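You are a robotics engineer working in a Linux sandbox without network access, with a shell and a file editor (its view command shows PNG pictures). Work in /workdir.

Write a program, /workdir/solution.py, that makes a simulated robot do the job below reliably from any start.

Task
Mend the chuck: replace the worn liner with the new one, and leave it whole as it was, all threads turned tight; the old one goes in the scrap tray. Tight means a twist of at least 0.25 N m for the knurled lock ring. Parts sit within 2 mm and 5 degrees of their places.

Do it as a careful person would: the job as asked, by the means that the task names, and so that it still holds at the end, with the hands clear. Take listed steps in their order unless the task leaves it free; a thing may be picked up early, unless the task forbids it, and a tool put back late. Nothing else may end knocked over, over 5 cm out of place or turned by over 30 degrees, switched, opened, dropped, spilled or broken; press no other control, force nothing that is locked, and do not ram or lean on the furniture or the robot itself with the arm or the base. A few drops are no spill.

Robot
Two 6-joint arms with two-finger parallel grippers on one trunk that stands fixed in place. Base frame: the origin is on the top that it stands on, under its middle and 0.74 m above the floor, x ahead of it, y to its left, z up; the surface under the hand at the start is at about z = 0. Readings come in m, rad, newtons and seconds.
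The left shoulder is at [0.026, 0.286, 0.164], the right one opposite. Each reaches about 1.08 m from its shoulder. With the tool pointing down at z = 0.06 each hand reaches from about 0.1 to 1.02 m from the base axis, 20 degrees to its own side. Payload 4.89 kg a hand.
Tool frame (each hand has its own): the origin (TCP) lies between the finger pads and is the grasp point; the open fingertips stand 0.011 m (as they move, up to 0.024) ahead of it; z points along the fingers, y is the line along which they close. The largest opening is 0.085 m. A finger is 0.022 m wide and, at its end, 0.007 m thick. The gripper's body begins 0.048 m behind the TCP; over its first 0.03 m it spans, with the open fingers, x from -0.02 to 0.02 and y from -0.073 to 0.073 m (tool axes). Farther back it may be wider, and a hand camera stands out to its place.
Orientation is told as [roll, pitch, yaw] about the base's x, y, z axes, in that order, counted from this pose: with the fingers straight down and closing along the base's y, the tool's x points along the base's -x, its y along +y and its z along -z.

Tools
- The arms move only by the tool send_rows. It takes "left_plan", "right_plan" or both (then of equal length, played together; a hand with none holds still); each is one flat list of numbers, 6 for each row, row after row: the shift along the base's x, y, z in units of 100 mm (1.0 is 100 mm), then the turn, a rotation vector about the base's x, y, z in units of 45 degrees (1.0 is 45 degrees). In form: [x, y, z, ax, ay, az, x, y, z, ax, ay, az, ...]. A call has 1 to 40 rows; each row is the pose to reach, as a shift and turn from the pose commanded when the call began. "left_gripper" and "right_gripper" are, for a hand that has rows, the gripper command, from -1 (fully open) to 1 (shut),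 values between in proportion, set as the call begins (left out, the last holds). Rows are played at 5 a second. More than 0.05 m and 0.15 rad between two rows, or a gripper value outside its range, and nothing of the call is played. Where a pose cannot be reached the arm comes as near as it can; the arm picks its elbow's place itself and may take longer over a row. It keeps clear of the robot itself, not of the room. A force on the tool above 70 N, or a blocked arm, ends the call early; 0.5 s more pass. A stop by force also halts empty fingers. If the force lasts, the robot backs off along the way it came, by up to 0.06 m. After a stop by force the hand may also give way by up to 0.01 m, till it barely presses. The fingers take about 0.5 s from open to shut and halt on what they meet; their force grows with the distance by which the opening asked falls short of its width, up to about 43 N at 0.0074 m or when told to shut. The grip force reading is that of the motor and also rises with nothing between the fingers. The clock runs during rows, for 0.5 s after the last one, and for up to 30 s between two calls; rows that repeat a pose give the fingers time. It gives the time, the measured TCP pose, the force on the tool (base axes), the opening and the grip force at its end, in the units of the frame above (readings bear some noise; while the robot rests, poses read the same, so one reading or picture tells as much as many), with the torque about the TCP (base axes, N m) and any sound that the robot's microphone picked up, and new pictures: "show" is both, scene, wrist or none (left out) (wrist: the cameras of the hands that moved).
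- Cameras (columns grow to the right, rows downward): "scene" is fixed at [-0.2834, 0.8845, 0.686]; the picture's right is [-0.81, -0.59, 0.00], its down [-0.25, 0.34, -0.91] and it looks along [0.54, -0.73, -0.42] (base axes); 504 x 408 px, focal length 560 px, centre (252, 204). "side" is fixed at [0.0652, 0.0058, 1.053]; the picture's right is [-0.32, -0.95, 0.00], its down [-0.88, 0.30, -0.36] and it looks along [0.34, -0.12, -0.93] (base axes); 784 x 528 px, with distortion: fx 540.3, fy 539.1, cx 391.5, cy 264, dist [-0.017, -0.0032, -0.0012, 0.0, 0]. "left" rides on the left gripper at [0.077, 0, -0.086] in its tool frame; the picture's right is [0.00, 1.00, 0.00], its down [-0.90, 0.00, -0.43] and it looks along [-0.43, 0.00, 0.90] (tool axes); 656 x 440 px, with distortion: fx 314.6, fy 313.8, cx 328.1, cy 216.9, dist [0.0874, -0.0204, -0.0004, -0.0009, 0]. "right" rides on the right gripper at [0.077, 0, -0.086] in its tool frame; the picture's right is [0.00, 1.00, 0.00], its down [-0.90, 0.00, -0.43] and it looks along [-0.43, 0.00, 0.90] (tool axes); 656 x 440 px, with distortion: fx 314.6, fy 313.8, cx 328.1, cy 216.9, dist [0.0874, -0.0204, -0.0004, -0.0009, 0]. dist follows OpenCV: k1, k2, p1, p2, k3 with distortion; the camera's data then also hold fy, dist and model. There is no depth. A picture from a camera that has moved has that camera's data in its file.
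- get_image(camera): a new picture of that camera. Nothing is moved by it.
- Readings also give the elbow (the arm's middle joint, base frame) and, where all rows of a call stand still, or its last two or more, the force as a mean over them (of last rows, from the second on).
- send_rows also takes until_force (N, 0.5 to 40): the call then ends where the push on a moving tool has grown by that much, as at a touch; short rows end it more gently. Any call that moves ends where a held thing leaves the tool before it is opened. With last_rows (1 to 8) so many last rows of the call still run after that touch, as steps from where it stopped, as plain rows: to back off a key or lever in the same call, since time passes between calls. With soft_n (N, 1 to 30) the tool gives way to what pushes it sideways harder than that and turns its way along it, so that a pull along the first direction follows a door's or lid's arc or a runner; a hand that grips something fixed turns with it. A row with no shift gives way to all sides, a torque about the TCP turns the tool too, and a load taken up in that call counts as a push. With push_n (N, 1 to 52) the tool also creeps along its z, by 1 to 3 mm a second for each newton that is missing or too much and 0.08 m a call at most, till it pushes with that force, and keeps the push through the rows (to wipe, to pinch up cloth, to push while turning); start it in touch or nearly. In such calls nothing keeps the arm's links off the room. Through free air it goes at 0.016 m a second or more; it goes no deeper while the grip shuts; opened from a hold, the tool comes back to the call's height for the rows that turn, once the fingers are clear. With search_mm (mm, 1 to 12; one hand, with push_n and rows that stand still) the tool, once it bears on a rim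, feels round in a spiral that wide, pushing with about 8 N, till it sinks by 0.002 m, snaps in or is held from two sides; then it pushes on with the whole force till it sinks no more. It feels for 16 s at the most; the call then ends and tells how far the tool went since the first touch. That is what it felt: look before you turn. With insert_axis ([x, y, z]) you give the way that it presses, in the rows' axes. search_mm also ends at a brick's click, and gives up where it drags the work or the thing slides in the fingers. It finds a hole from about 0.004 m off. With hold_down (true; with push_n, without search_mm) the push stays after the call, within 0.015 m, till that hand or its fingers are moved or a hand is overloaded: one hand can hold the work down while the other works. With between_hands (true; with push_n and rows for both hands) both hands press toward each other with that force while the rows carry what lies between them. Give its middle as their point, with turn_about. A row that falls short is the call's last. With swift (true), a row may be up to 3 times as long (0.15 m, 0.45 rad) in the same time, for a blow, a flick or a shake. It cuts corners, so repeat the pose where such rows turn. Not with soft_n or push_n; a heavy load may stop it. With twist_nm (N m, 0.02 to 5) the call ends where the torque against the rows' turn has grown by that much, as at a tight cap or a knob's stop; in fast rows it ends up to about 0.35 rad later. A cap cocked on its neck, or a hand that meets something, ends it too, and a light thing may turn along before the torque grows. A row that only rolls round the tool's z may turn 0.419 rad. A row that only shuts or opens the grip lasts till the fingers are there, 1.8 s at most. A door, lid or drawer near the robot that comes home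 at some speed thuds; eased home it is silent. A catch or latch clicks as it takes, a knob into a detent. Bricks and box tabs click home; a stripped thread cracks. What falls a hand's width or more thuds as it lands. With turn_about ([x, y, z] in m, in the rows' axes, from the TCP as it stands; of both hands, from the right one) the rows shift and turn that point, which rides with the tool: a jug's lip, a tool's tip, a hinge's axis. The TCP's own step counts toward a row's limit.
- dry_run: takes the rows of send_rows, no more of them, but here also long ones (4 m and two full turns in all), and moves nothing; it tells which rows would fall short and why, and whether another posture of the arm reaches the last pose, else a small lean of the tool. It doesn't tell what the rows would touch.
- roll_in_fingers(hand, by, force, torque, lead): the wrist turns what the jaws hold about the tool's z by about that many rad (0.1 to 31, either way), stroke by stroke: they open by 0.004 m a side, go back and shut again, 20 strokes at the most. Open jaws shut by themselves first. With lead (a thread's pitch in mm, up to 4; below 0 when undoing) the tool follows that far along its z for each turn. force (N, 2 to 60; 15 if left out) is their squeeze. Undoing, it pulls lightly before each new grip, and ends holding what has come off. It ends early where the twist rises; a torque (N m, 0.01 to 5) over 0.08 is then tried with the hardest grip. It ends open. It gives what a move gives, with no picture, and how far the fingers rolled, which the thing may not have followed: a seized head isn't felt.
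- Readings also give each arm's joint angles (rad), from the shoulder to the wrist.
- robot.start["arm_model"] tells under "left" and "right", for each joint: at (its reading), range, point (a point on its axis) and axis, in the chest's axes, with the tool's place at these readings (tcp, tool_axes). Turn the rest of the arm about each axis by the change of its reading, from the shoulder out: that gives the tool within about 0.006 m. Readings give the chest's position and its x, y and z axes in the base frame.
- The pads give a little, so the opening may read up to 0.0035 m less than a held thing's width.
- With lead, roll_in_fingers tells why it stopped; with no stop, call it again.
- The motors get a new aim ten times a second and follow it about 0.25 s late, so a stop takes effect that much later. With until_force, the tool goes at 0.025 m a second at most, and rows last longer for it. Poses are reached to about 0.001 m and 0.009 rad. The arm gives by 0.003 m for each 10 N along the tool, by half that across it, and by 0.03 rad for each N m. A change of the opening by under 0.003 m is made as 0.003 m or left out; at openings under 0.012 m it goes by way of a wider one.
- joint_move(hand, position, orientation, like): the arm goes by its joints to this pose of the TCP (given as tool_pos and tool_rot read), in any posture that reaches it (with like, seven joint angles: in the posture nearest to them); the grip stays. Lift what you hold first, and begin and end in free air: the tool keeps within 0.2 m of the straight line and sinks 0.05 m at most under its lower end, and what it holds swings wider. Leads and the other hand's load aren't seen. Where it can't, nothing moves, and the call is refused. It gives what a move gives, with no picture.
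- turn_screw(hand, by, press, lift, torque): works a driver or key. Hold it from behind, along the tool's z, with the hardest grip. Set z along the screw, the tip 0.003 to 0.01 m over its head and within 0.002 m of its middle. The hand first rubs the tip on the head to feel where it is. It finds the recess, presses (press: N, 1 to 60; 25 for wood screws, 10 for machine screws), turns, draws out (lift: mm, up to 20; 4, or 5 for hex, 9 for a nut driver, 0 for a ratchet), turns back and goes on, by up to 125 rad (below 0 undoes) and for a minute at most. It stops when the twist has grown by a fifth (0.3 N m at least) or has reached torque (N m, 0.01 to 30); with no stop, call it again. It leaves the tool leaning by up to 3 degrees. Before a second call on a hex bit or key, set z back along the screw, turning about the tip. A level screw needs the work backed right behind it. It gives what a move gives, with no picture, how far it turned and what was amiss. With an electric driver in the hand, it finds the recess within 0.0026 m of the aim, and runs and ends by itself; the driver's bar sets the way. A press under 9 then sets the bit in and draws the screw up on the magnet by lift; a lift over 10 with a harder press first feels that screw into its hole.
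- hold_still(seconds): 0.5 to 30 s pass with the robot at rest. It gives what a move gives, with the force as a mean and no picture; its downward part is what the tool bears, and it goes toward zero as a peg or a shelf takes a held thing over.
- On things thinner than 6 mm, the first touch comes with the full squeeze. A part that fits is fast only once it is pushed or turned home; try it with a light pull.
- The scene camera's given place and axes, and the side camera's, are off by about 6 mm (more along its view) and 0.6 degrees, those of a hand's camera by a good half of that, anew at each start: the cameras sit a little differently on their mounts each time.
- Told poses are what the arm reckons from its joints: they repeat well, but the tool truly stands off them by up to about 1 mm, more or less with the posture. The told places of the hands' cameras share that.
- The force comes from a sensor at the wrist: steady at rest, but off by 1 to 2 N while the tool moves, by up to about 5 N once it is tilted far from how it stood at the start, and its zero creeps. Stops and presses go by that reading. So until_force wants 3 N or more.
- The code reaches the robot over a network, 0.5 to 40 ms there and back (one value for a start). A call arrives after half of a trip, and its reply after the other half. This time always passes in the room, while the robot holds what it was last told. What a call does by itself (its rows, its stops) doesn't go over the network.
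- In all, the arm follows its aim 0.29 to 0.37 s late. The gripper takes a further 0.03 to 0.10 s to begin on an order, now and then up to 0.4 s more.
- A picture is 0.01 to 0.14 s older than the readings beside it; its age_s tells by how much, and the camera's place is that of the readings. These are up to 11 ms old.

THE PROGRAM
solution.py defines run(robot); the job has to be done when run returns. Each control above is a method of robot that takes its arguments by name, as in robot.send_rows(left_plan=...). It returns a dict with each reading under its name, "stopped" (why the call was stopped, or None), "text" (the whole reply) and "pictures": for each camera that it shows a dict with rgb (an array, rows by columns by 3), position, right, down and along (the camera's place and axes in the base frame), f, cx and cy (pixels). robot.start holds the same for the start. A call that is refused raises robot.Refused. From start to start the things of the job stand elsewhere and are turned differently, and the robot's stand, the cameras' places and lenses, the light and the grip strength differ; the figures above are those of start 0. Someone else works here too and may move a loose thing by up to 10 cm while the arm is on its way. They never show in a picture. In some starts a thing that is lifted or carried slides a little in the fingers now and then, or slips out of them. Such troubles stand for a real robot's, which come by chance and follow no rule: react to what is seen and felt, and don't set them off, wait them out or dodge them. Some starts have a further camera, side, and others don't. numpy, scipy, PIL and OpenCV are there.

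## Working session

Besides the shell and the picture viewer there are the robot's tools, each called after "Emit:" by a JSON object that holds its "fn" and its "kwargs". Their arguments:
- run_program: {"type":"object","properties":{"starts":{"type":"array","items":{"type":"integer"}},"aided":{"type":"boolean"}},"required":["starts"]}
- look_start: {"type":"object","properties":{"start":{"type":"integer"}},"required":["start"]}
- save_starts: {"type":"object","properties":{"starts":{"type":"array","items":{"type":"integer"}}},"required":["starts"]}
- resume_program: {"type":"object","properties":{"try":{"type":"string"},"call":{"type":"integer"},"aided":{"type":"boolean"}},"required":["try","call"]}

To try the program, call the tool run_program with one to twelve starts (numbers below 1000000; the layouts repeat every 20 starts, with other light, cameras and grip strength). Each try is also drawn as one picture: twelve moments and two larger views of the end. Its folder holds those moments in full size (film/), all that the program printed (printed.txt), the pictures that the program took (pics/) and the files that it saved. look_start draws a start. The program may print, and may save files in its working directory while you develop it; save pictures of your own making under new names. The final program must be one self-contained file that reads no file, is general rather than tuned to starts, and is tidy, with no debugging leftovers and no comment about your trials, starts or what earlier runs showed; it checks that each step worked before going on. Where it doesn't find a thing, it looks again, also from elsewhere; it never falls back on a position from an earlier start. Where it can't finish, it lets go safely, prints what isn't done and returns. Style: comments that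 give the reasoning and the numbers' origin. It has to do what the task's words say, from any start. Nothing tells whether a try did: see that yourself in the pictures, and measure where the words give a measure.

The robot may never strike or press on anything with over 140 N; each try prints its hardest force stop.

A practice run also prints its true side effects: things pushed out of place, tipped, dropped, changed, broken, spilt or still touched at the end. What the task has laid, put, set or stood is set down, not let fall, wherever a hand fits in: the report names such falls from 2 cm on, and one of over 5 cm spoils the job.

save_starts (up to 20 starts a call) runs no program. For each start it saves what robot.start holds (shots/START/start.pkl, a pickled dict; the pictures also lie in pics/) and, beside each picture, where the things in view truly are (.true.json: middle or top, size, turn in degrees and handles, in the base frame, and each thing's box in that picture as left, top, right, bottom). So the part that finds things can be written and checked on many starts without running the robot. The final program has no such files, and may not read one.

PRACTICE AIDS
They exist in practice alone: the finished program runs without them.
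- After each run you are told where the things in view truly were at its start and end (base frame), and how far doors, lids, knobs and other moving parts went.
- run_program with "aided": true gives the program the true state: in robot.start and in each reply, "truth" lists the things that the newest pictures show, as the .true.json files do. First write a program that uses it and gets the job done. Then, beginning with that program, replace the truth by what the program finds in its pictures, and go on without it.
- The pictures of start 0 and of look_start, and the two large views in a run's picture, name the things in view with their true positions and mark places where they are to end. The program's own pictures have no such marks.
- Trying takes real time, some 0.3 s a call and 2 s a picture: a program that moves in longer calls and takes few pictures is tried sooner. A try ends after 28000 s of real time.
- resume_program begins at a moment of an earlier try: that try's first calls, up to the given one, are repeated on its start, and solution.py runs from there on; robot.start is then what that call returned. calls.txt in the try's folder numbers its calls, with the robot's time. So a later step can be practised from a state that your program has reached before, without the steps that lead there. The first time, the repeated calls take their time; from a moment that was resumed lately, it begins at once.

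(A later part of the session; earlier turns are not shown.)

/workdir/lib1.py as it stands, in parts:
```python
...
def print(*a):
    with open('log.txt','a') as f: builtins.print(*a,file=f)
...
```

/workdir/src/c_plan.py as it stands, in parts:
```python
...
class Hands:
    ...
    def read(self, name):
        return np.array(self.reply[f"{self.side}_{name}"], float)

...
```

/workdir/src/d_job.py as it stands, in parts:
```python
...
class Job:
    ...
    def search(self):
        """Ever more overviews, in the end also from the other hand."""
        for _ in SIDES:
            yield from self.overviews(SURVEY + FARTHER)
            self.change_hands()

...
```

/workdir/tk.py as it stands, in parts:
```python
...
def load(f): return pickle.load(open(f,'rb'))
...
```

```bash
cd /workdir && cat > tr.py <<'E'
import sys,glob,pickle,numpy as np
for r in sys.argv[1:]:
    print('==',r)
    fs=sorted(glob.glob('runs/%s/s[0-9]*.pkl'%r))
    for f in fs[:1]+fs[-16:]:
        d=pickle.load(open(f,'rb'))
        T={t['name']:t for t in d['truth'] or []}
        s=''
        for n in ('knurled lock ring','brass collar','new liner'):
            if n in T:
                t=T[n]; s+=' | %s %s'%(n[:7],{k:v for k,v in t.items() if k not in('name','box','size','box_px')})
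        print(f[-8:],round(d['state']['t']),s[:420])
E
python tr.py 062_start39 061_start24
```

```text
== 062_start39
s001.pkl 10  | knurled {'centre': [0.21, 0.0, 0.075], 'yaw': -90.0, 'tilt': 0, 'foot_top_z': [0.06, 0.09]} | brass c {'centre': [0.21, 0.0, 0.079], 'yaw': -90.0, 'tilt': 0, 'foot_top_z': [0.071, 0.086]} | new lin {'centre': [0.011, 0.151, 0.012], 'yaw': -178.0, 'tilt': 0, 'foot_top_z': [0.0, 0.024]}
s071.pkl 443  | knurled {'centre': [0.211, 0.0, 0.112], 'yaw': -90.0, 'tilt': 0, 'foot_top_z': [0.097, 0.127]} | brass c {'centre': [0.21, -0.001, 0.079], 'yaw': -136.0, 'tilt': 0, 'foot_top_z': [0.071, 0.087]} | new lin {'centre': [0.21, 0.0, 0.07], 'yaw': -178.0, 'tilt': 0, 'foot_top_z': [0.058, 0.082]}
s072.pkl 448  | knurled {'centre': [0.21, 0.0, 0.101], 'yaw': -89.0, 'tilt': 0, 'foot_top_z': [0.086, 0.116]} | brass c {'centre': [0.21, 0.0, 0.079], 'yaw': -136.0, 'tilt': 0, 'foot_top_z': [0.071, 0.086]} | new lin {'centre': [0.21, 0.0, 0.07], 'yaw': -178.0, 'tilt': 0, 'foot_top_z': [0.058, 0.082]}
s073.pkl 450  | knurled {'centre': [0.211, 0.001, 0.131], 'yaw': -89.0, 'tilt': 0, 'foot_top_z': [0.115, 0.146]} | brass c {'centre': [0.21, 0.0, 0.079], 'yaw': -136.0, 'tilt': 0, 'foot_top_z': [0.071, 0.087]} | new lin {'centre': [0.21, 0.0, 0.07], 'yaw': -178.0, 'tilt': 0, 'foot_top_z': [0.058, 0.082]}
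s074.pkl 454  | knurled {'centre': [0.21, 0.0, 0.101], 'yaw': -90.0, 'tilt': 0, 'foot_top_z': [0.086, 0.116]} | brass c {'centre': [0.21, 0.0, 0.079], 'yaw': -136.0, 'tilt': 0, 'foot_top_z': [0.071, 0.087]} | new lin {'centre': [0.21, 0.0, 0.07], 'yaw': -178.0, 'tilt': 0, 'foot_top_z': [0.058, 0.082]}
s075.pkl 456  | knurled {'centre': [0.21, 0.0, 0.131], 'yaw': -90.0, 'tilt': 0, 'foot_top_z': [0.116, 0.146]} | brass c {'centre': [0.21, 0.0, 0.079], 'yaw': -136.0, 'tilt': 0, 'foot_top_z': [0.071, 0.087]} | new lin {'centre': [0.21, 0.0, 0.07], 'yaw': -178.0, 'tilt': 0, 'foot_top_z': [0.058, 0.082]}
s076.pkl 461  | knurled {'centre': [0.21, 0.0, 0.081], 'yaw': -90.0, 'tilt': 0, 'foot_top_z': [0.066, 0.096]} | brass c {'centre': [0.21, 0.0, 0.079], 'yaw': -136.0, 'tilt': 0, 'foot_top_z': [0.071, 0.087]} | new lin {'centre': [0.21, 0.0, 0.07], 'yaw': -178.0, 'tilt': 0, 'foot_top_z': [0.058, 0.082]}
s077.pkl 466  | knurled {'centre': [0.21, 0.0, 0.081], 'yaw': -90.0, 'tilt': 0, 'foot_top_z': [0.066, 0.096]} | brass c {'centre': [0.21, 0.0, 0.079], 'yaw': -136.0, 'tilt': 0, 'foot_top_z': [0.071, 0.087]} | new lin {'centre': [0.21, 0.0, 0.07], 'yaw': -178.0, 'tilt': 0, 'foot_top_z': [0.058, 0.082]}
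s078.pkl 468  | knurled {'centre': [0.21, 0.0, 0.081], 'yaw': -90.0, 'tilt': 0, 'foot_top_z': [0.066, 0.096]} | brass c {'centre': [0.21, 0.0, 0.079], 'yaw': -136.0, 'tilt': 0, 'foot_top_z': [0.071, 0.087]} | new lin {'centre': [0.21, 0.0, 0.07], 'yaw': -178.0, 'tilt': 0, 'foot_top_z': [0.058, 0.082]}
s079.pkl 471  | knurled {'centre': [0.21, 0.0, 0.081], 'yaw': -90.0, 'tilt': 0, 'foot_top_z': [0.066, 0.096]} | brass c {'centre': [0.21, 0.0, 0.079], 'yaw': -136.0, 'tilt': 0, 'foot_top_z': [0.071, 0.087]} | new lin {'centre': [0.21, 0.0, 0.07], 'yaw': -178.0, 'tilt': 0, 'foot_top_z': [0.058, 0.082]}
s080.pkl 575  | knurled {'centre': [0.21, 0.0, 0.075], 'yaw': -151.0, 'tilt': 0, 'foot_top_z': [0.06, 0.09]} | brass c {'centre': [0.21, -0.001, 0.078], 'yaw': -137.0, 'tilt': 0, 'foot_top_z': [0.071, 0.086]} | new lin {'centre': [0.21, 0.0, 0.07], 'yaw': -179.0, 'tilt': 0, 'foot_top_z': [0.058, 0.082]}
s081.pkl 576  | knurled {'centre': [0.21, 0.0, 0.075], 'yaw': -151.0, 'tilt': 0, 'foot_top_z': [0.06, 0.09]} | brass c {'centre': [0.21, -0.001, 0.078], 'yaw': -137.0, 'tilt': 0, 'foot_top_z': [0.071, 0.086]} | new lin {'centre': [0.21, 0.0, 0.07], 'yaw': -179.0, 'tilt': 0, 'foot_top_z': [0.058, 0.082]}
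s082.pkl 681  | knurled {'centre': [0.21, 0.0, 0.075], 'yaw': 143.0, 'tilt': 0, 'foot_top_z': [0.06, 0.09]} | brass c {'centre': [0.21, -0.001, 0.078], 'yaw': -137.0, 'tilt': 0, 'foot_top_z': [0.071, 0.086]} | new lin {'centre': [0.21, 0.0, 0.07], 'yaw': -179.0, 'tilt': 0, 'foot_top_z': [0.058, 0.082]}
s083.pkl 683  | knurled {'centre': [0.21, 0.0, 0.075], 'yaw': 143.0, 'tilt': 0, 'foot_top_z': [0.06, 0.09]} | brass c {'centre': [0.21, -0.001, 0.078], 'yaw': -137.0, 'tilt': 0, 'foot_top_z': [0.071, 0.086]} | new lin {'centre': [0.21, 0.0, 0.07], 'yaw': -179.0, 'tilt': 0, 'foot_top_z': [0.058, 0.082]}
s084.pkl 698  | knurled {'centre': [0.21, 0.0, 0.075], 'yaw': 143.0, 'tilt': 0, 'foot_top_z': [0.06, 0.09]} | brass c {'centre': [0.21, -0.001, 0.078], 'yaw': -137.0, 'tilt': 0, 'foot_top_z': [0.071, 0.086]} | new lin {'centre': [0.21, 0.0, 0.07], 'yaw': -179.0, 'tilt': 0, 'foot_top_z': [0.058, 0.082]}
s085.pkl 700  | knurled {'centre': [0.21, 0.0, 0.075], 'yaw': 143.0, 'tilt': 0, 'foot_top_z': [0.06, 0.09]} | brass c {'centre': [0.21, -0.001, 0.078], 'yaw': -137.0, 'tilt': 0, 'foot_top_z': [0.071, 0.086]} | new lin {'centre': [0.21, 0.0, 0.07], 'yaw': -179.0, 'tilt': 0, 'foot_top_z': [0.058, 0.082]}
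s086.pkl 702  | knurled {'centre': [0.21, 0.0, 0.075], 'yaw': 143.0, 'tilt': 0, 'foot_top_z': [0.06, 0.09]} | brass c {'centre': [0.21, -0.001, 0.078], 'yaw': -137.0, 'tilt': 0, 'foot_top_z': [0.071, 0.086]} | new lin {'centre': [0.21, 0.0, 0.07], 'yaw': -179.0, 'tilt': 0, 'foot_top_z': [0.058, 0.082]}
== 061_start24
s001.pkl 11  | knurled {'centre': [0.36, 0.1, 0.075], 'yaw': -90.0, 'tilt': 0, 'foot_top_z': [0.06, 0.09]} | brass c {'centre': [0.36, 0.1, 0.079], 'yaw': -90.0, 'tilt': 0, 'foot_top_z': [0.071, 0.086]} | new lin {'centre': [0.207, 0.248, 0.012], 'yaw': -124.0, 'tilt': 0, 'foot_top_z': [0.0, 0.024]}
s228.pkl 1079  | knurled {'centre': [0.221, 0.098, 0.015], 'yaw': -24.0, 'tilt': 0, 'foot_top_z': [0.0, 0.03]} | brass c {'centre': [0.36, 0.1, 0.079], 'yaw': -123.0, 'tilt': 0, 'foot_top_z': [0.071, 0.087]} | new lin {'centre': [0.36, 0.1, 0.07], 'yaw': -124.0, 'tilt': 0, 'foot_top_z': [0.058, 0.082]}
s229.pkl 1082  | knurled {'centre': [0.221, 0.098, 0.015], 'yaw': -24.0, 'tilt': 0, 'foot_top_z': [0.0, 0.03]} | brass c {'centre': [0.36, 0.1, 0.079], 'yaw': -123.0, 'tilt': 0, 'foot_top_z': [0.071, 0.087]} | new lin {'centre': [0.36, 0.1, 0.07], 'yaw': -124.0, 'tilt': 0, 'foot_top_z': [0.058, 0.082]}
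s230.pkl 1086  | knurled {'centre': [0.221, 0.1, 0.045], 'yaw': -23.0, 'tilt': 0, 'foot_top_z': [0.03, 0.06]} | brass c {'centre': [0.36, 0.1, 0.079], 'yaw': -123.0, 'tilt': 0, 'foot_top_z': [0.071, 0.087]} | new lin {'centre': [0.36, 0.1, 0.07], 'yaw': -124.0, 'tilt': 0, 'foot_top_z': [0.058, 0.082]}
s231.pkl 1089  | knurled {'centre': [0.36, 0.1, 0.131], 'yaw': -23.0, 'tilt': 0, 'foot_top_z': [0.116, 0.146]} | brass c {'centre': [0.36, 0.1, 0.079], 'yaw': -123.0, 'tilt': 0, 'foot_top_z': [0.071, 0.087]} | new lin {'centre': [0.36, 0.1, 0.07], 'yaw': -124.0, 'tilt': 0, 'foot_top_z': [0.058, 0.082]}
s232.pkl 1091  | knurled {'centre': [0.36, 0.1, 0.112], 'yaw': -24.0, 'tilt': 1, 'foot_top_z': [0.096, 0.127]} | brass c {'centre': [0.36, 0.1, 0.079], 'yaw': -123.0, 'tilt': 0, 'foot_top_z': [0.071, 0.087]} | new lin {'centre': [0.36, 0.1, 0.07], 'yaw': -124.0, 'tilt': 0, 'foot_top_z': [0.058, 0.082]}
s233.pkl 1095  | knurled {'centre': [0.36, 0.1, 0.081], 'yaw': -23.0, 'tilt': 0, 'foot_top_z': [0.066, 0.096]} | brass c {'centre': [0.36, 0.1, 0.079], 'yaw': -123.0, 'tilt': 0, 'foot_top_z': [0.071, 0.087]} | new lin {'centre': [0.36, 0.1, 0.07], 'yaw': -124.0, 'tilt': 0, 'foot_top_z': [0.058, 0.082]}
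s234.pkl 1101  | knurled {'centre': [0.36, 0.1, 0.081], 'yaw': -23.0, 'tilt': 0, 'foot_top_z': [0.066, 0.096]} | brass c {'centre': [0.36, 0.1, 0.079], 'yaw': -123.0, 'tilt': 0, 'foot_top_z': [0.071, 0.087]} | new lin {'centre': [0.36, 0.1, 0.07], 'yaw': -124.0, 'tilt': 0, 'foot_top_z': [0.058, 0.082]}
s235.pkl 1103  | knurled {'centre': [0.36, 0.1, 0.081], 'yaw': -23.0, 'tilt': 0, 'foot_top_z': [0.066, 0.096]} | brass c {'centre': [0.36, 0.1, 0.079], 'yaw': -123.0, 'tilt': 0, 'foot_top_z': [0.071, 0.087]} | new lin {'centre': [0.36, 0.1, 0.07], 'yaw': -124.0, 'tilt': 0, 'foot_top_z': [0.058, 0.082]}
s236.pkl 1106  | knurled {'centre': [0.36, 0.1, 0.081], 'yaw': -23.0, 'tilt': 0, 'foot_top_z': [0.066, 0.096]} | brass c {'centre': [0.36, 0.1, 0.079], 'yaw': -123.0, 'tilt': 0, 'foot_top_z': [0.071, 0.087]} | new lin {'centre': [0.36, 0.1, 0.07], 'yaw': -124.0, 'tilt': 0, 'foot_top_z': [0.058, 0.082]}
s237.pkl 1212  | knurled {'centre': [0.36, 0.1, 0.075], 'yaw': -86.0, 'tilt': 0, 'foot_top_z': [0.06, 0.09]} | brass c {'centre': [0.36, 0.099, 0.078], 'yaw': -124.0, 'tilt': 0, 'foot_top_z': [0.071, 0.086]} | new lin {'centre': [0.36, 0.1, 0.07], 'yaw': -125.0, 'tilt': 0, 'foot_top_z': [0.058, 0.082]}
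s238.pkl 1214  | knurled {'centre': [0.36, 0.1, 0.075], 'yaw': -86.0, 'tilt': 0, 'foot_top_z': [0.06, 0.09]} | brass c {'centre': [0.36, 0.099, 0.078], 'yaw': -124.0, 'tilt': 0, 'foot_top_z': [0.071, 0.086]} | new lin {'centre': [0.36, 0.1, 0.07], 'yaw': -125.0, 'tilt': 0, 'foot_top_z': [0.058, 0.082]}
s239.pkl 1321  | knurled {'centre': [0.36, 0.1, 0.074], 'yaw': 146.0, 'tilt': 0, 'foot_top_z': [0.059, 0.089]} | brass c {'centre': [0.36, 0.099, 0.078], 'yaw': -124.0, 'tilt': 0, 'foot_top_z': [0.07, 0.086]} | new lin {'centre': [0.36, 0.1, 0.07], 'yaw': -125.0, 'tilt': 0, 'foot_top_z': [0.058, 0.082]}
s240.pkl 1323  | knurled {'centre': [0.36, 0.1, 0.074], 'yaw': 146.0, 'tilt': 0, 'foot_top_z': [0.059, 0.089]} | brass c {'centre': [0.36, 0.099, 0.078], 'yaw': -124.0, 'tilt': 0, 'foot_top_z': [0.07, 0.086]} | new lin {'centre': [0.36, 0.1, 0.07], 'yaw': -125.0, 'tilt': 0, 'foot_top_z': [0.058, 0.082]}
s241.pkl 1328  | knurled {'centre': [0.36, 0.1, 0.074], 'yaw': 146.0, 'tilt': 0, 'foot_top_z': [0.059, 0.089]} | brass c {'centre': [0.36, 0.099, 0.078], 'yaw': -124.0, 'tilt': 0, 'foot_top_z': [0.07, 0.086]} | new lin {'centre': [0.36, 0.1, 0.07], 'yaw': -125.0, 'tilt': 0, 'foot_top_z': [0.058, 0.082]}
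s242.pkl 1330  | knurled {'centre': [0.36, 0.1, 0.074], 'yaw': 146.0, 'tilt': 0, 'foot_top_z': [0.059, 0.089]} | brass c {'centre': [0.36, 0.099, 0.078], 'yaw': -124.0, 'tilt': 0, 'foot_top_z': [0.07, 0.086]} | new lin {'centre': [0.36, 0.1, 0.07], 'yaw': -125.0, 'tilt': 0, 'foot_top_z': [0.058, 0.082]}
s243.pkl 1332  | knurled {'centre': [0.36, 0.1, 0.074], 'yaw': 146.0, 'tilt': 0, 'foot_top_z': [0.059, 0.089]} | brass c {'centre': [0.36, 0.099, 0.078], 'yaw': -124.0, 'tilt': 0, 'foot_top_z': [0.07, 0.086]} | new lin {'centre': [0.36, 0.1, 0.07], 'yaw': -125.0, 'tilt': 0, 'foot_top_z': [0.058, 0.082]}
```

```bash
cd /workdir && cat > rd.py <<'E'
import sys,glob,pickle,re,numpy as np
for r in sorted(sum([glob.glob('runs/%s*'%a) for a in sys.argv[1:]],[])):
    try: lines=open(r+'/log.txt').read().split('\n')
    except: continue
    if not any('run_down' in l for l in lines): continue
    out=[]
    for l in lines:
        m=re.search(r'screw (\S+) T (\S+) .*grip (\S+)',l)
        if m: out.append('%s%s'%('B' if float(m[1])>0 else 'F',m[2]) + (' g%s'%m[3][:2] if float(m[1])>0 else ''))
        m=re.search(r'< run_down (\S+)',l)
        if m: out.append('gain %s |'%m[1][:5])
    ys=[]
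    for f in sorted(glob.glob(r+'/s[0-9]*.pkl'))[-14:]:
        d=pickle.load(open(f,'rb'))
        t=[t for t in d['truth'] or [] if 'ring' in t['name']]
        if t and (not ys or abs(ys[-1]-t[0]['yaw'])>2): ys.append(t[0]['yaw'])
    print(r[5:],' '.join(out),ys[-3:], 'total', (ys[-3]-ys[-1])%360 if len(ys)>2 else '')
E
python rd.py 05 06
```

```text
061_start24 B0.01 g38 F-0.95 gain 2.064 | B-0.04 g39 F-0.52 gain -0.12 | [-23.0, -86.0, 146.0] total 191.0
062_start20 B-0.03 g35 F-0.70 gain 1.812 | B-0.24 g34 F-0.65 gain -2.55 | [-90.0, -165.0, 84.0] total 186.0
062_start22 B0.01 g25 F-0.51 gain 2.262 | B-0.05 g22 F-0.03 gain -0.12 | [-90.0, -142.0, 86.0] total 184.0
062_start23 B-0.01 g27 F-0.55 gain 2.0 | B-0.04 g27 F-0.14 gain -0.02 | [-85.0, -159.0, 89.0] total 186.0
062_start25 B-0.03 g30 F-0.22 gain 2.251 | B-0.22 g26 F-0.66 gain -1.95 | [-89.0, -140.0, 83.0] total 188.0
062_start27 B-0.03 g19 F0.38 gain None | B-0.02 g16 F0.36 gain None | B-0.03 g16 F-0.37 gain -0.18 | [-89.0, -126.0, 85.0] total 186.0
062_start30 B-0.02 g35 F-0.10 gain 2.155 | B-0.02 g37 F-0.59 gain 0.339 | [-83.0, -140.0, 87.0] total 190.0
062_start33 B-0.05 g26 F-0.01 gain None | B-0.04 g27 F0.00 gain 0.065 | [-89.0, -140.0, 84.0] total 187.0
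062_start34 B-0.03 g25 F-0.04 gain 2.185 | B-0.04 g23 F-0.47 gain 0.477 | [-89.0, -143.0, 86.0] total 185.0
062_start35 B-0.06 g23 F-0.09 gain 1.612 | B-0.06 g22 F-0.58 gain 0.400 | [-90.0, -172.0, 83.0] total 187.0
062_start36 B-0.02 g25 F-0.59 gain 1.583 | B-0.02 g30 F-0.60 gain 0.019 | [-90.0, 171.0, 79.0] total 191.0
062_start39 B-0.04 g29 F-0.58 gain 2.182 | B-0.02 g23 F-0.12 gain -0.79 | [-89.0, -151.0, 143.0] total 128.0
062_start51 B-0.01 g26 F-0.46 gain 2.322 | B-0.04 g24 F-0.48 gain 0.237 | [-89.0, -155.0, 88.0] total 183.0
```

```bash
cd /workdir && ls runs | awk -F_ '{print $1}' | uniq -c | tail -25 | tr '\n' ' '; for r in runs/04[5-9]* runs/05[0-9]*; do if [ -f $r/printed.txt ] && ! grep -q "^Done\|^Stopped" $r/printed.txt; then echo "== $r"; head -c 2500 $r/printed.txt; fi; done | head -c 22000
```

```text
      1 038       1 039       1 040       1 041       1 042       1 043       1 044       1 045       1 046       1 047       1 048       1 049       1 050       1 051       1 052       1 053       1 054       6 055       1 056       1 057      12 058       6 059       1 060       6 061      12 062 == runs/045_start1
llar -102 z0.078 ring -154 z0.075
push yaw 2.00 z 0.0843 grip 36 F [-2.7  2.6 12.6] Txy [ 0.18 -0.04] | llar -102 z0.078 ring -154 z0.075
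   fwd 0.04 0.03 0.08 yaw 1.40 z 0.0839 grip 37 F [-6.   2.2 16.7] Txy [ 0.12 -0.16] | llar -102 z0.078 ring 172 z0.075
   fwd 0.54 1.08 0.98 yaw 0.83 z 0.0803 grip 36 F [-2.2  0.   6. ] Txy [ 0.07 -0.08] | llar -102 z0.078 ring 165 z0.075
push yaw 2.10 z 0.0837 grip 29 F [-9.2  1.6 16.8] Txy [0.05 0.11] | llar -102 z0.078 ring 165 z0.075
   fwd 0.94 0.58 1.13 yaw 1.53 z 0.0801 grip 31 F [-3.6 -2.4  6.1] Txy [0.05 0.13] | llar -102 z0.078 ring 165 z0.075
push yaw 2.19 z 0.0838 grip 36 F [-4.5  2.1 16.7] Txy [0.04 0.06] | llar -102 z0.078 ring 166 z0.075
   fwd 1.25 0.83 0.49 yaw 1.60 z 0.0794 grip 34 F [-1.4 -1.5  4.5] Txy [ 0.03 -0.05] | llar -102 z0.078 ring 165 z0.075
push yaw 2.30 z 0.0844 grip 36 F [-4.2  2.5 15.7] Txy [-0.09  0.16] | llar -101 z0.078 ring 165 z0.075
   fwd 0.38 0.99 0.62 yaw 1.72 z 0.0798 grip 35 F [-1.4 -0.2  4.8] Txy [-0.04  0.07] | llar -101 z0.078 ring 165 z0.075
push yaw 2.40 z 0.0847 grip 36 F [-4.6  2.6 15.1] Txy [-0.07  0.32] | llar -101 z0.078 ring 165 z0.075
   fwd 0.47 1.16 0.84 yaw 1.82 z 0.0803 grip 36 F [-4.  -3.4  5.8] Txy [-0.06  0.21] | llar -101 z0.078 ring 165 z0.075
push yaw 2.50 z 0.0848 grip 36 F [-3.  -1.2 14.2] Txy [-0.27  0.42] | llar -101 z0.078 ring 165 z0.075
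   fwd 0.73 0.59 0.98 yaw 1.93 z 0.0802 grip 37 F [-5.1 -2.9  6.9] Txy [0.07 0.05] | llar -101 z0.078 ring 165 z0.075
== runs/046_start0
llar -87 z0.078 ring -151 z0.075
tilt 209 0.81 yaw 0.02 z 0.0828 grip 42 F [ 2.4 -4.6  0. ] Txy [ 0.09 -0.04] | llar -87 z0.078 ring -151 z0.075
side 209 1.17 yaw 0.17 z 0.0831 grip 40 F [ 1.9 -0.5  0.1] Txy [ 0.02 -0.08] | llar -87 z0.078 ring -151 z0.075
up 209 0.13 yaw 0.27 z 0.0879 grip 34 F [ 2.2  0.4 10.2] Txy [0.13 0.  ] | llar -87 z0.078 ring -151 z0.075
axial 209 0.51 yaw 0.41 z 0.0831 grip 43 F [ 5.3 -6.8  0. ] Txy [0.17 0.05] | llar -87 z0.078 ring -151 z0.075
tilt 209 0.81 yaw 0.55 z 0.0825 grip 42 F [ 5.5 -3.2 -0.2] Txy [0.1  0.08] | llar -87 z0.078 ring -151 z0.075
side 209 1.23 yaw 0.70 z 0.0831 grip 40 F [ 2.8 -2.2 -0.1] Txy [ 0.06 -0.17] | llar -87 z0.078 ring -151 z0.075
up 209 0.14 yaw 0.79 z 0.0876 grip 33 F [ 0.9 -0.8  9.9] Txy [0.15 0.15] | llar -87 z0.078 ring -151 z0.075
axial 209 0.50 yaw 0.93 z 0.0828 grip 43 F [ 4.9 -1.8  0.2] Txy [0.01 0.01] | llar -87 z0.078 ring -151 z0.075
tilt 209 0.82 yaw 1.07 z 0.0829 grip 42 F [ 3.  -0.4 -0.2] Txy [ 0.02 -0.05] | llar -87 z0.078 ring -151 z0.075
side 209 1.22 yaw 1.21 z 0.0828 grip 40 F [ 2.5 -1.  -0.2] Txy [ 0.03 -0.13] | llar -87 z0.078 ring -151 z0.075
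up 209 0.24 yaw 1.32 z 0.0881 grip 37 F [ 2.5  0.4 11.3] Txy [0.11 0.16] | llar -87 z0.078 ring -151 z0.075
axial 209 0.23 yaw 1.32 z 0.0797 grip 38 F [3.4 0.9 0.4] Txy [ 0.   -0.12] | llar -87 z0.078 ring -151 z0.075
== runs/047_start1
llar -102 z0.078 ring -154 z0.075
tilt 206 1.01 yaw 0.03 z 0.0839 grip 34 F [ 2.9 -4.  -0.2] Txy [ 0.28 -0.11] | llar -105 z0.078 ring 173 z0.075
side 173 0.60 yaw 0.15 z 0.0833 grip 36 F [-0.8  1.4  6.9] Txy [ 0.   -0.06] | llar -105 z0.078 ring 165 z0.075
up 165 0.78 yaw 0.29 z 0.0880 grip 37 F [ 1.9 -1.3 10. ] Txy [0.04 0.1 ] | llar -106 z0.078 ring 165 z0.075
axial 165 1.13 yaw 0.43 z 0.0837 grip 34 F [ 2.1 -1.7  5.1] Txy [-0.13  0.07] | llar -106 z0.078 ring 165 z0.075
tilt 165 0.69 yaw 0.54 z 0.0835 grip 35 F [3.9 0.2 1.3] Txy [ 0.06 -0.13] | llar -106 z0.078 ring 165 z0.075
side 166 0.65 yaw 0.67 z 0.0828 grip 37 F [ 0.8 -0.9 -0.7] Txy [0.   0.08] | llar -106 z0.078 ring 165 z0.075
up 166 0.73 yaw 0.80 z 0.0878 grip 37 F [-3.6  0.7 11.8] Txy [ 0.08 -0.01] | llar -106 z0.078 ring 165 z0.075
axial 165 1.07 yaw 0.95 z 0.0829 grip 34 F [ 1.6  3.4 -0.9] Txy [-0.03 -0.06] | llar -106 z0.078 ring 165 z0.075
tilt 165 0.67 yaw 1.06 z 0.0834 grip 35 F [1.3 1.4 0.2] Txy [ 0.14 -0.09] | llar -106 z0.078 ring 165 z0.075
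side 166 0.64 yaw 1.19 z 0.0831 grip 36 F [ 0.3 -0.4  0.1] Txy [ 0.04 -0.05] | llar -106 z0.078 ring 165 z0.075
up 166 0.74 yaw 1.33 z 0.0876 grip 37 F [-3.6  0.4 10.9] Txy [-0.01  0.11] | llar -106 z0.078 ring 165 z0.075
axial 165 1.16 yaw 1.46 z 0.0830 grip 34 F [-5.3 -2.3 -0.5] Txy [-0.07  0.03] | llar -106 z0.078 ring 165 z0.075
== runs/048_start1
llar -102 z0.078 ring -154 z0.075
v 0.41 from 206 test -0.02 215 back 26 fwd 161 0.36 llar -102 z0.078 ring 161 z0.075 z 0.0823
v 0.2 from 161 test -0.06 170 back 342 fwd 92 0.36 llar -103 z0.078 ring 92 z0.075 z 0.0826
v 0.41 from 92 test -0.08 100 back 272 fwd 125 0.40 llar -103 z0.078 ring 125 z0.075 z 0.0819
v 0.2 from 125 test -0.20 133 back 305 fwd 127 0.29 llar -104 z0.078 ring 127 z0.075 z 0.0817
v 0.41 from 127 test -0.13 135 back 307 fwd 135 0.22 llar -104 z0.078 ring 135 z0.075 z 0.0821
v 0.2 from 135 test 0.03 144 back 316 fwd 121 1.07 llar -106 z0.078 ring 121 z0.075 z 0.0830
v 0.41 from 121 test -0.08 129 back 301 fwd 120 0.65 llar -105 z0.078 ring 120 z0.075 z 0.0825
v 0.2 from 120 test -0.19 121 back 290 fwd 121 0.52 llar -104 z0.078 ring 121 z0.075 z 0.0827
v 0.41 from 121 test -0.20 129 back 301 fwd 89 0.64 llar -104 z0.078 ring 89 z0.075 z 0.0821
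v 0.2 from 89 test 0.03 89 back 126 fwd 89 0.66 llar -102 z0.078 ring 89 z0.074 z 0.0816
v 0.41 from 89 test 0.03 97 back 269 fwd 79 0.74 llar -102 z0.078 ring 79 z0.074 z 0.0818
v 0.2 from 79 test -1.02 79 back 227 fwd 80 0.74 llar -102 z0.078 ring 80 z0.074 z 0.0825
v 0.41 from 80 test -0.89 80 back 229 fwd 76 0.32 llar -102 z0.078 ring 76 z0.074 z 0.0814
v 0.2 from 76 test -1.02 76 back 227 fwd 77 0.49 llar -102 z0.078 ring 77 z0.074 z 0.0824
yaw -2.62 z 0.0824 grip 17 F [17.1 -2.2 -0.4] Txy [ 0.16 -0.1 ] | llar -102 z0.078 ring 77 z0.074
== runs/049_start1
left llar -101 z0.079 ring -90 z0.015
touch 0.1098 F-0.1 liner [0.36, 0.1, 0.07] -168 t0 ollar [0.36, 0.101, 0.079] -101 t0
5 z 0.1098 [-0.9  0.5  5.2] liner [0.36, 0.1, 0.07] -168 t0 ollar [0.36, 0.101, 0.079] -101 t0
10 z 0.1097 [-2.4  0.8 10.6] liner [0.36, 0.1, 0.07] -168 t0 ollar [0.36, 0.1, 0.079] -101 t0
20 z 0.1095 [-0.4  0.3  3. ] liner [0.36, 0.1, 0.07] -169 t0 ollar [0.361, 0.1, 0.078] -101 t0
30 z 0.1089 [-6.3  0.8 29.8] liner [0.36, 0.1, 0.07] -169 t0 ollar [0.361, 0.101, 0.078] -101 t0
45 z 0.1089 [-10.2   2.5  45.4] liner [0.36, 0.1, 0.07] -169 t0 ollar [0.361, 0.101, 0.078] -101 t0
touch 0.1098 F3.4 liner [0.36, 0.1, 0.07] -169 t0 ollar [0.361, 0.101, 0.078] -101 t0
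touch 0.1095 F1.4 liner [0.36, 0.1, 0.07] -169 t0 ollar [0.361, 0.101, 0.078] -101 t0
placed yaw 0.00 z 0.1911 grip 0 F [ 0.7 -0.7 -0.8] Txy [0.08 0.1 ] | llar -101 z0.079 ring -90 z0.081
 18.85 yaw -3.13 z 0.0839 grip 0 F [-0.4 -0.4 -0.4] Txy [ 0.05 -0.04] | llar -101 z0.079 ring -90 z0.075
the twist at the wrist rose to the torque asked for 0.803 yaw -0.00 z 0.0836 grip 0 F [-0.7 -0.4 -0.4] Txy [ 0.05 -0.09] | llar -102 z0.078 ring -151 z0.075
from 209 test -0.06 218 back llar -102 z0.079 ring 29 z0.076 fwd 163 0.30
from 163 test -0.04 171 back llar -102 z0.079 ring -17 z0.076 fwd 136 0.59
from 136 test 0.02 145 back llar -103 z0.079 ring -43 z0.076 fwd 137 0.64
from 137 test -0.06 146 back llar -104 z0.079 ring -42 z0.076 fwd 79 0.85
== runs/050_start0
nothing
== runs/051_start0
None
Pose([ 0.3596 -0.0496  0.0685] tilt 0.7 m 0.81)
== runs/052_start0
None
Pose([ 0.359  -0.0501  0.0695] tilt 1.2 m 0.77)
Pose([ 0.2628 -0.2622  0.0145] tilt 2.0 m 0.87)
== runs/053_start0
True yaw 0.00 z 0.1394 grip 6 F [-0.5 -0.4 -0.5] Txy [ 0.05 -0.08] | llar -90 z0.008 ring -89 z0.015
None
Pose([ 0.2612 -0.2618  0.014 ] tilt 2.0 m 0.88)
== runs/054_start0
True yaw 0.00 z 0.1396 grip 6 F [-0.3 -0.3 -0.6] Txy [ 0.02 -0.04] | llar -90 z0.008 ring -89 z0.015
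None
Pose([ 0.2621 -0.2624  0.0146] tilt 1.9 m 0.88)
Pose([ 0.2624 -0.2639  0.0135] tilt 2.0 m 0.87)
== runs/056_start16
llar -92 z0.078 ring 177 z0.075
dz 0 v 0.39 0.052 from 177 test -0.10 back 359 F 3.7 fwd 162 0.12 F [ 1.2 -1.4  0.6] z 0.0825
dz -0.005 v 0.39 0.052 from 162 test -0.08 back 341 F 14.1 fwd 85 0.54 F [ 4.6 -0.6  5.3] z 0.0790
dz 0 v 0.39 0.052 from 85 test -0.29 back 251 F 0.6 fwd 87 0.55 F [-0.6  0.4  0.5] z 0.0827
dz 0 v 0.15 0.052 from 87 test -0.20 back 253 F 0.8 fwd 86 0.43 F [ 1.3 -0.3  0.8] z 0.0823
dz 0 v 0.39 0.052 from 86 test -0.20 back 252 F 3.1 fwd 86 0.45 F [-0.6  1.1  1.1] z 0.0820
dz -0.005 v 0.39 0.049 from 86 test -0.35 back 252 F 14.1 fwd 83 0.78 F [-2.4 -0.3  9.7] z 0.0798
dz 0 v 0.39 0.052 from 83 test 0.27 back 252 F 0.5 fwd 86 0.43 F [1.3 2.8 0.5] z 0.0825
dz -0.002 v 0.39 0.052 from 86 test -0.35 back 251 F 5.3 fwd 87 0.45 F [-0.8  1.1  2. ] z 0.0804
dz -0.008 v 0.39 0.049 from 87 test -0.25 back 252 F 20.5 fwd 85 0.74 F [ 1.4 -2.3 10.7] z 0.0771
dz 0.003 v 0.39 0.049 from 85 test -0.26 back 251 F -6.2 fwd 83 1.04 F [-0.3 -1.  -6.5] z 0.0838
== runs/057_start16
llar -92 z0.078 ring 177 z0.075
from 178 test -0.16 -0.24 -0.13 -0.08 -0.06 -0.02 185 back 335 | dz -0.005 v 0.39 0.052 F 14.1 fwd 87 0.17 F [ 0.7 -1.2  0.8] z 0.0762
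from 87 test -0.35 -0.40 0.16 -0.14 -0.18 -0.16 87 back 89 | dz -0.003 v 0.39 0.052 F 5.9 fwd 78 0.39 F [-0.9  0.7  4.4] z 0.0792
from 78 test 0.03 -0.06 0.43 -0.11 -0.33 -0.53 79 back 82 | dz -0.005 v 0.15 0.052 F 13.2 fwd 81 0.34 F [ 2.2 -2.8  0.9] z 0.0757
from 81 test -0.19 -0.26 -0.10 0.15 0.25 -0.01 81 back 303 | dz 0 v 0.39 0.052 F 1.6 fwd 83 0.32 F [-0.3 -0.5  1.2] z 0.0828
from 83 test -0.37 -0.27 -0.13 -0.13 0.30 -0.01 83 back 334 | dz -0.005 v 0.39 0.052 F 14.1 fwd 85 0.24 F [ 2.8 -4.   4.2] z 0.0773
from 85 test -0.43 -0.18 -0.37 -0.02 0.03 0.11 85 back 332 | dz -0.005 v 0.39 0.049 F 12.5 fwd 80 0.47 F [0.8 1.6 8. ] z 0.0774
from 80 test -0.30 -0.22 0.04 0.04 -0.18 -0.52 80 back 275 | dz -0.007 v 0.39 0.052 F 12.7 fwd 82 0.43 F [ 0.  -0.4  1.6] z 0.0748
from 82 test 0.08 -0.27 0.01 -0.06 -0.01 -0.17 82 back 304 | dz -0.002 v 0.39 0.052 F 8.6 fwd 83 0.33 F [-1.6  1.4  3.8] z 0.0793
from 83 test -0.30 -0.12 -0.18 -0.15 -0.06 0.14 84 back 332 | dz -0.005 v 0.05 0.052 F 14.1 fwd 86 0.24 F [ 4.7 -2.5  1. ] z 0.0757
from 86 test -0.39 -0.34 -0.37 -0.25 0.11 0.41 87 back 330 | dz -0.005 v 0.39 0.052 F 14.1 fwd 83 0.16 F [ 1.1 -2.2  3. ] z 0.0781
from 83 test -0.29 -0.34 -0.15 -0.11 -0.12 -0.18 83 back 334 | dz 0 v 0.15 0.052 F 0.8 fwd 89 0.06 F [ 4.  -4.5  0.7] z 0.0833
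from 89 test -0.42 -0.32 -0.45 -0.40 -0.27 -0.10 89 back 327 | dz -0.005 v 0.39 0.052 F 14.1 fwd 82 0.36 F [ 3.1 -3.   3.8] z 0.0767
== runs/058_start0
V0 213 | back 24 F13 fwd 91 0.57 left 0.0 z0.0790 | back 259 F12 fwd 83 0.14 left 0.0 z0.0760 | back 256 F12 fwd 85 0.10 left 0.0 z0.0763 | roll 0.0 83
== runs/058_start1
V1 212 | back 24 F12 fwd 86 -0.63! left 0.3 z0.0790 | back 259 F13 fwd 88 -0.57! left 2.4 z0.0810 | back 261 F14 fwd 88 -0.54! left 2.4 z0.0803 | roll 0.122 78
== runs/058_start10
V0 214 | back 26 F12 fwd 84 0.55 left 0.0 z0.0805 | back 148 F14 fwd 78 0.62 left 0.0 z0.0755 | back 208 F15 fwd 77 0.71 left 0.0 z0.0753 | roll 0.0 77
== runs/058_start13
V1 209 | back 21 F5 fwd 92 -0.19! left 0.4 z0.0786 | back 264 F7 fwd 91 -0.03! left 2.5 z0.0784 | back 263 F7 fwd 92 -0.07! left 1.9 z0.0775 | roll 1.082 85
== runs/058_start14
V2 209 | back 21 F19 fwd 88 -0.75! left 0.3 z0.0806 | back 89 F19 fwd 95 -0.28! left 5.4 z0.0812 | back 269 F21 fwd 87 -0.41! left 2.3 z0.0806 | roll 0.0 79
== runs/058_start2
V1 209 | back 21 F13 fwd 90 -0.34! left 0.1 z0.0776 | back 105 F13 fwd 93 -0.38! left 4.9 z0.0790 | back 255 F14 fwd 92 -0.47! left 2.3 z0.0778 | roll 0.0 89
== runs/058_start3
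V0 209 | back 22 F11 fwd 88 0.21 left 0.0 z0.0780 | back 88 F10 fwd 81 0.49 left 0.0 z0.0757 | back 117 F6 fwd 80 0.41 left 0.0 z0.0757 | roll 0.0 80
== runs/058_start4
V1 215 | back 28 F13 fwd 101 -0.04! left 0.2 z0.0791 | back 273 F13 fwd 92 -0.22! left 1.9 z0.0787 | back 118 F13 fwd 91 -0.57! left 4.5 z0.0784 | roll 0.0 88
== runs/058_start6
V0 211 | back 23 F11 fwd 84 0.63 left 0.0 z0.0780 | back 243 F14 fwd 80 0.47 left 0.0 z0.0754 | back 213 F13 fwd 81 -0.32! left 1.9 z0.0752 | roll 0.157 81
== runs/058_start7
V0 212 | back 25 F15 fwd 90 0.08 left -0.0 z0.0788 | back 262 F15 fwd 80 0.43 left 0.0 z0.0757 | back 205 F13 fwd 79 0.46 left 0.0 z0.0758 | roll 0.0 79
== runs/058_start8
V1 209 | back 22 F12 fwd 93 0.45 left 0.0 z0.0771 | back 265 F14 fwd 92 -0.28! left 2.1 z0.0783 | back 263 F14 fwd 92 -0.45! left 2.1 z0.0780 | roll 0.0 86
== runs/058_start9
V0 211 | back 23 F11 fwd 87 0.37 left 0.0 z0.0786 | back 88 F14 fwd 80 0.57 left 0.0 z0.0755 | back 211 F12 fwd 79 0.68 left 0.0 z0.0757 | roll 0.0 79
== runs/059_start13
209 grip 26 | back 21 fwd 88 -0.78! left 0.4 z0.0789 stopped in row 38 (left hand): the torque grew by the amount asked; the commanded pose is 
  0.75: 3.997 88 None None
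  1.00: 0.524 88 the twist at the wrist rose to the torque asked for None
== runs/059_start15
212 grip 35 | back 25 fwd 87 -0.17! left 0.3 z0.0814 stopped in row 39 (left hand): the torque grew by the amount asked; the commanded pose is 
  0.75: 0.314 79 the twist at the wrist rose to the torque asked for None
  1.00: 0.995 79 the twist at the wrist rose to the torque asked for None
== runs/059_start16
213 grip 32 | back 25 fwd 85 -0.58! left 0.2 z0.0815 stopped in row 39 (left hand): the torque grew by the amount asked; the commanded pose is 
  0.75: 0.14 81 the twist at the wrist rose to the torque asked for None
  1.00: 3.997 80 None None
== runs/059_start18
215 grip 33 | back 25 fwd 98 -0.18! left 0.3 z0.0804 stopped in row 39 (left hand): the torque grew by the amount asked; the commanded pose is 
  0.75: 0.314 83 the twist at the wrist rose to the torque asked for None
  1.00: 3.997 83 None None
== runs/059_start19
209 grip 28 | back 21 fwd 90 -0.55! left 0.2 z0.0789 stopped in row 39 (left hand): the torque grew by the amount asked; the commanded pose is 
  0.75: 0.122 84 the twist at the wrist rose to the torque asked for None
  1.00: 0.489 84 the twist at the wrist rose to the torque asked for None
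== runs/059_start2
209 grip 19 | back 15 fwd 90 -0.62! left 0.1 z0.0779 stopped in row 39 (left hand): the torque grew by the amount asked; the commanded pose is 
  0.75: 3.997 90 None None
  1.00: 3.997 89 None None
```

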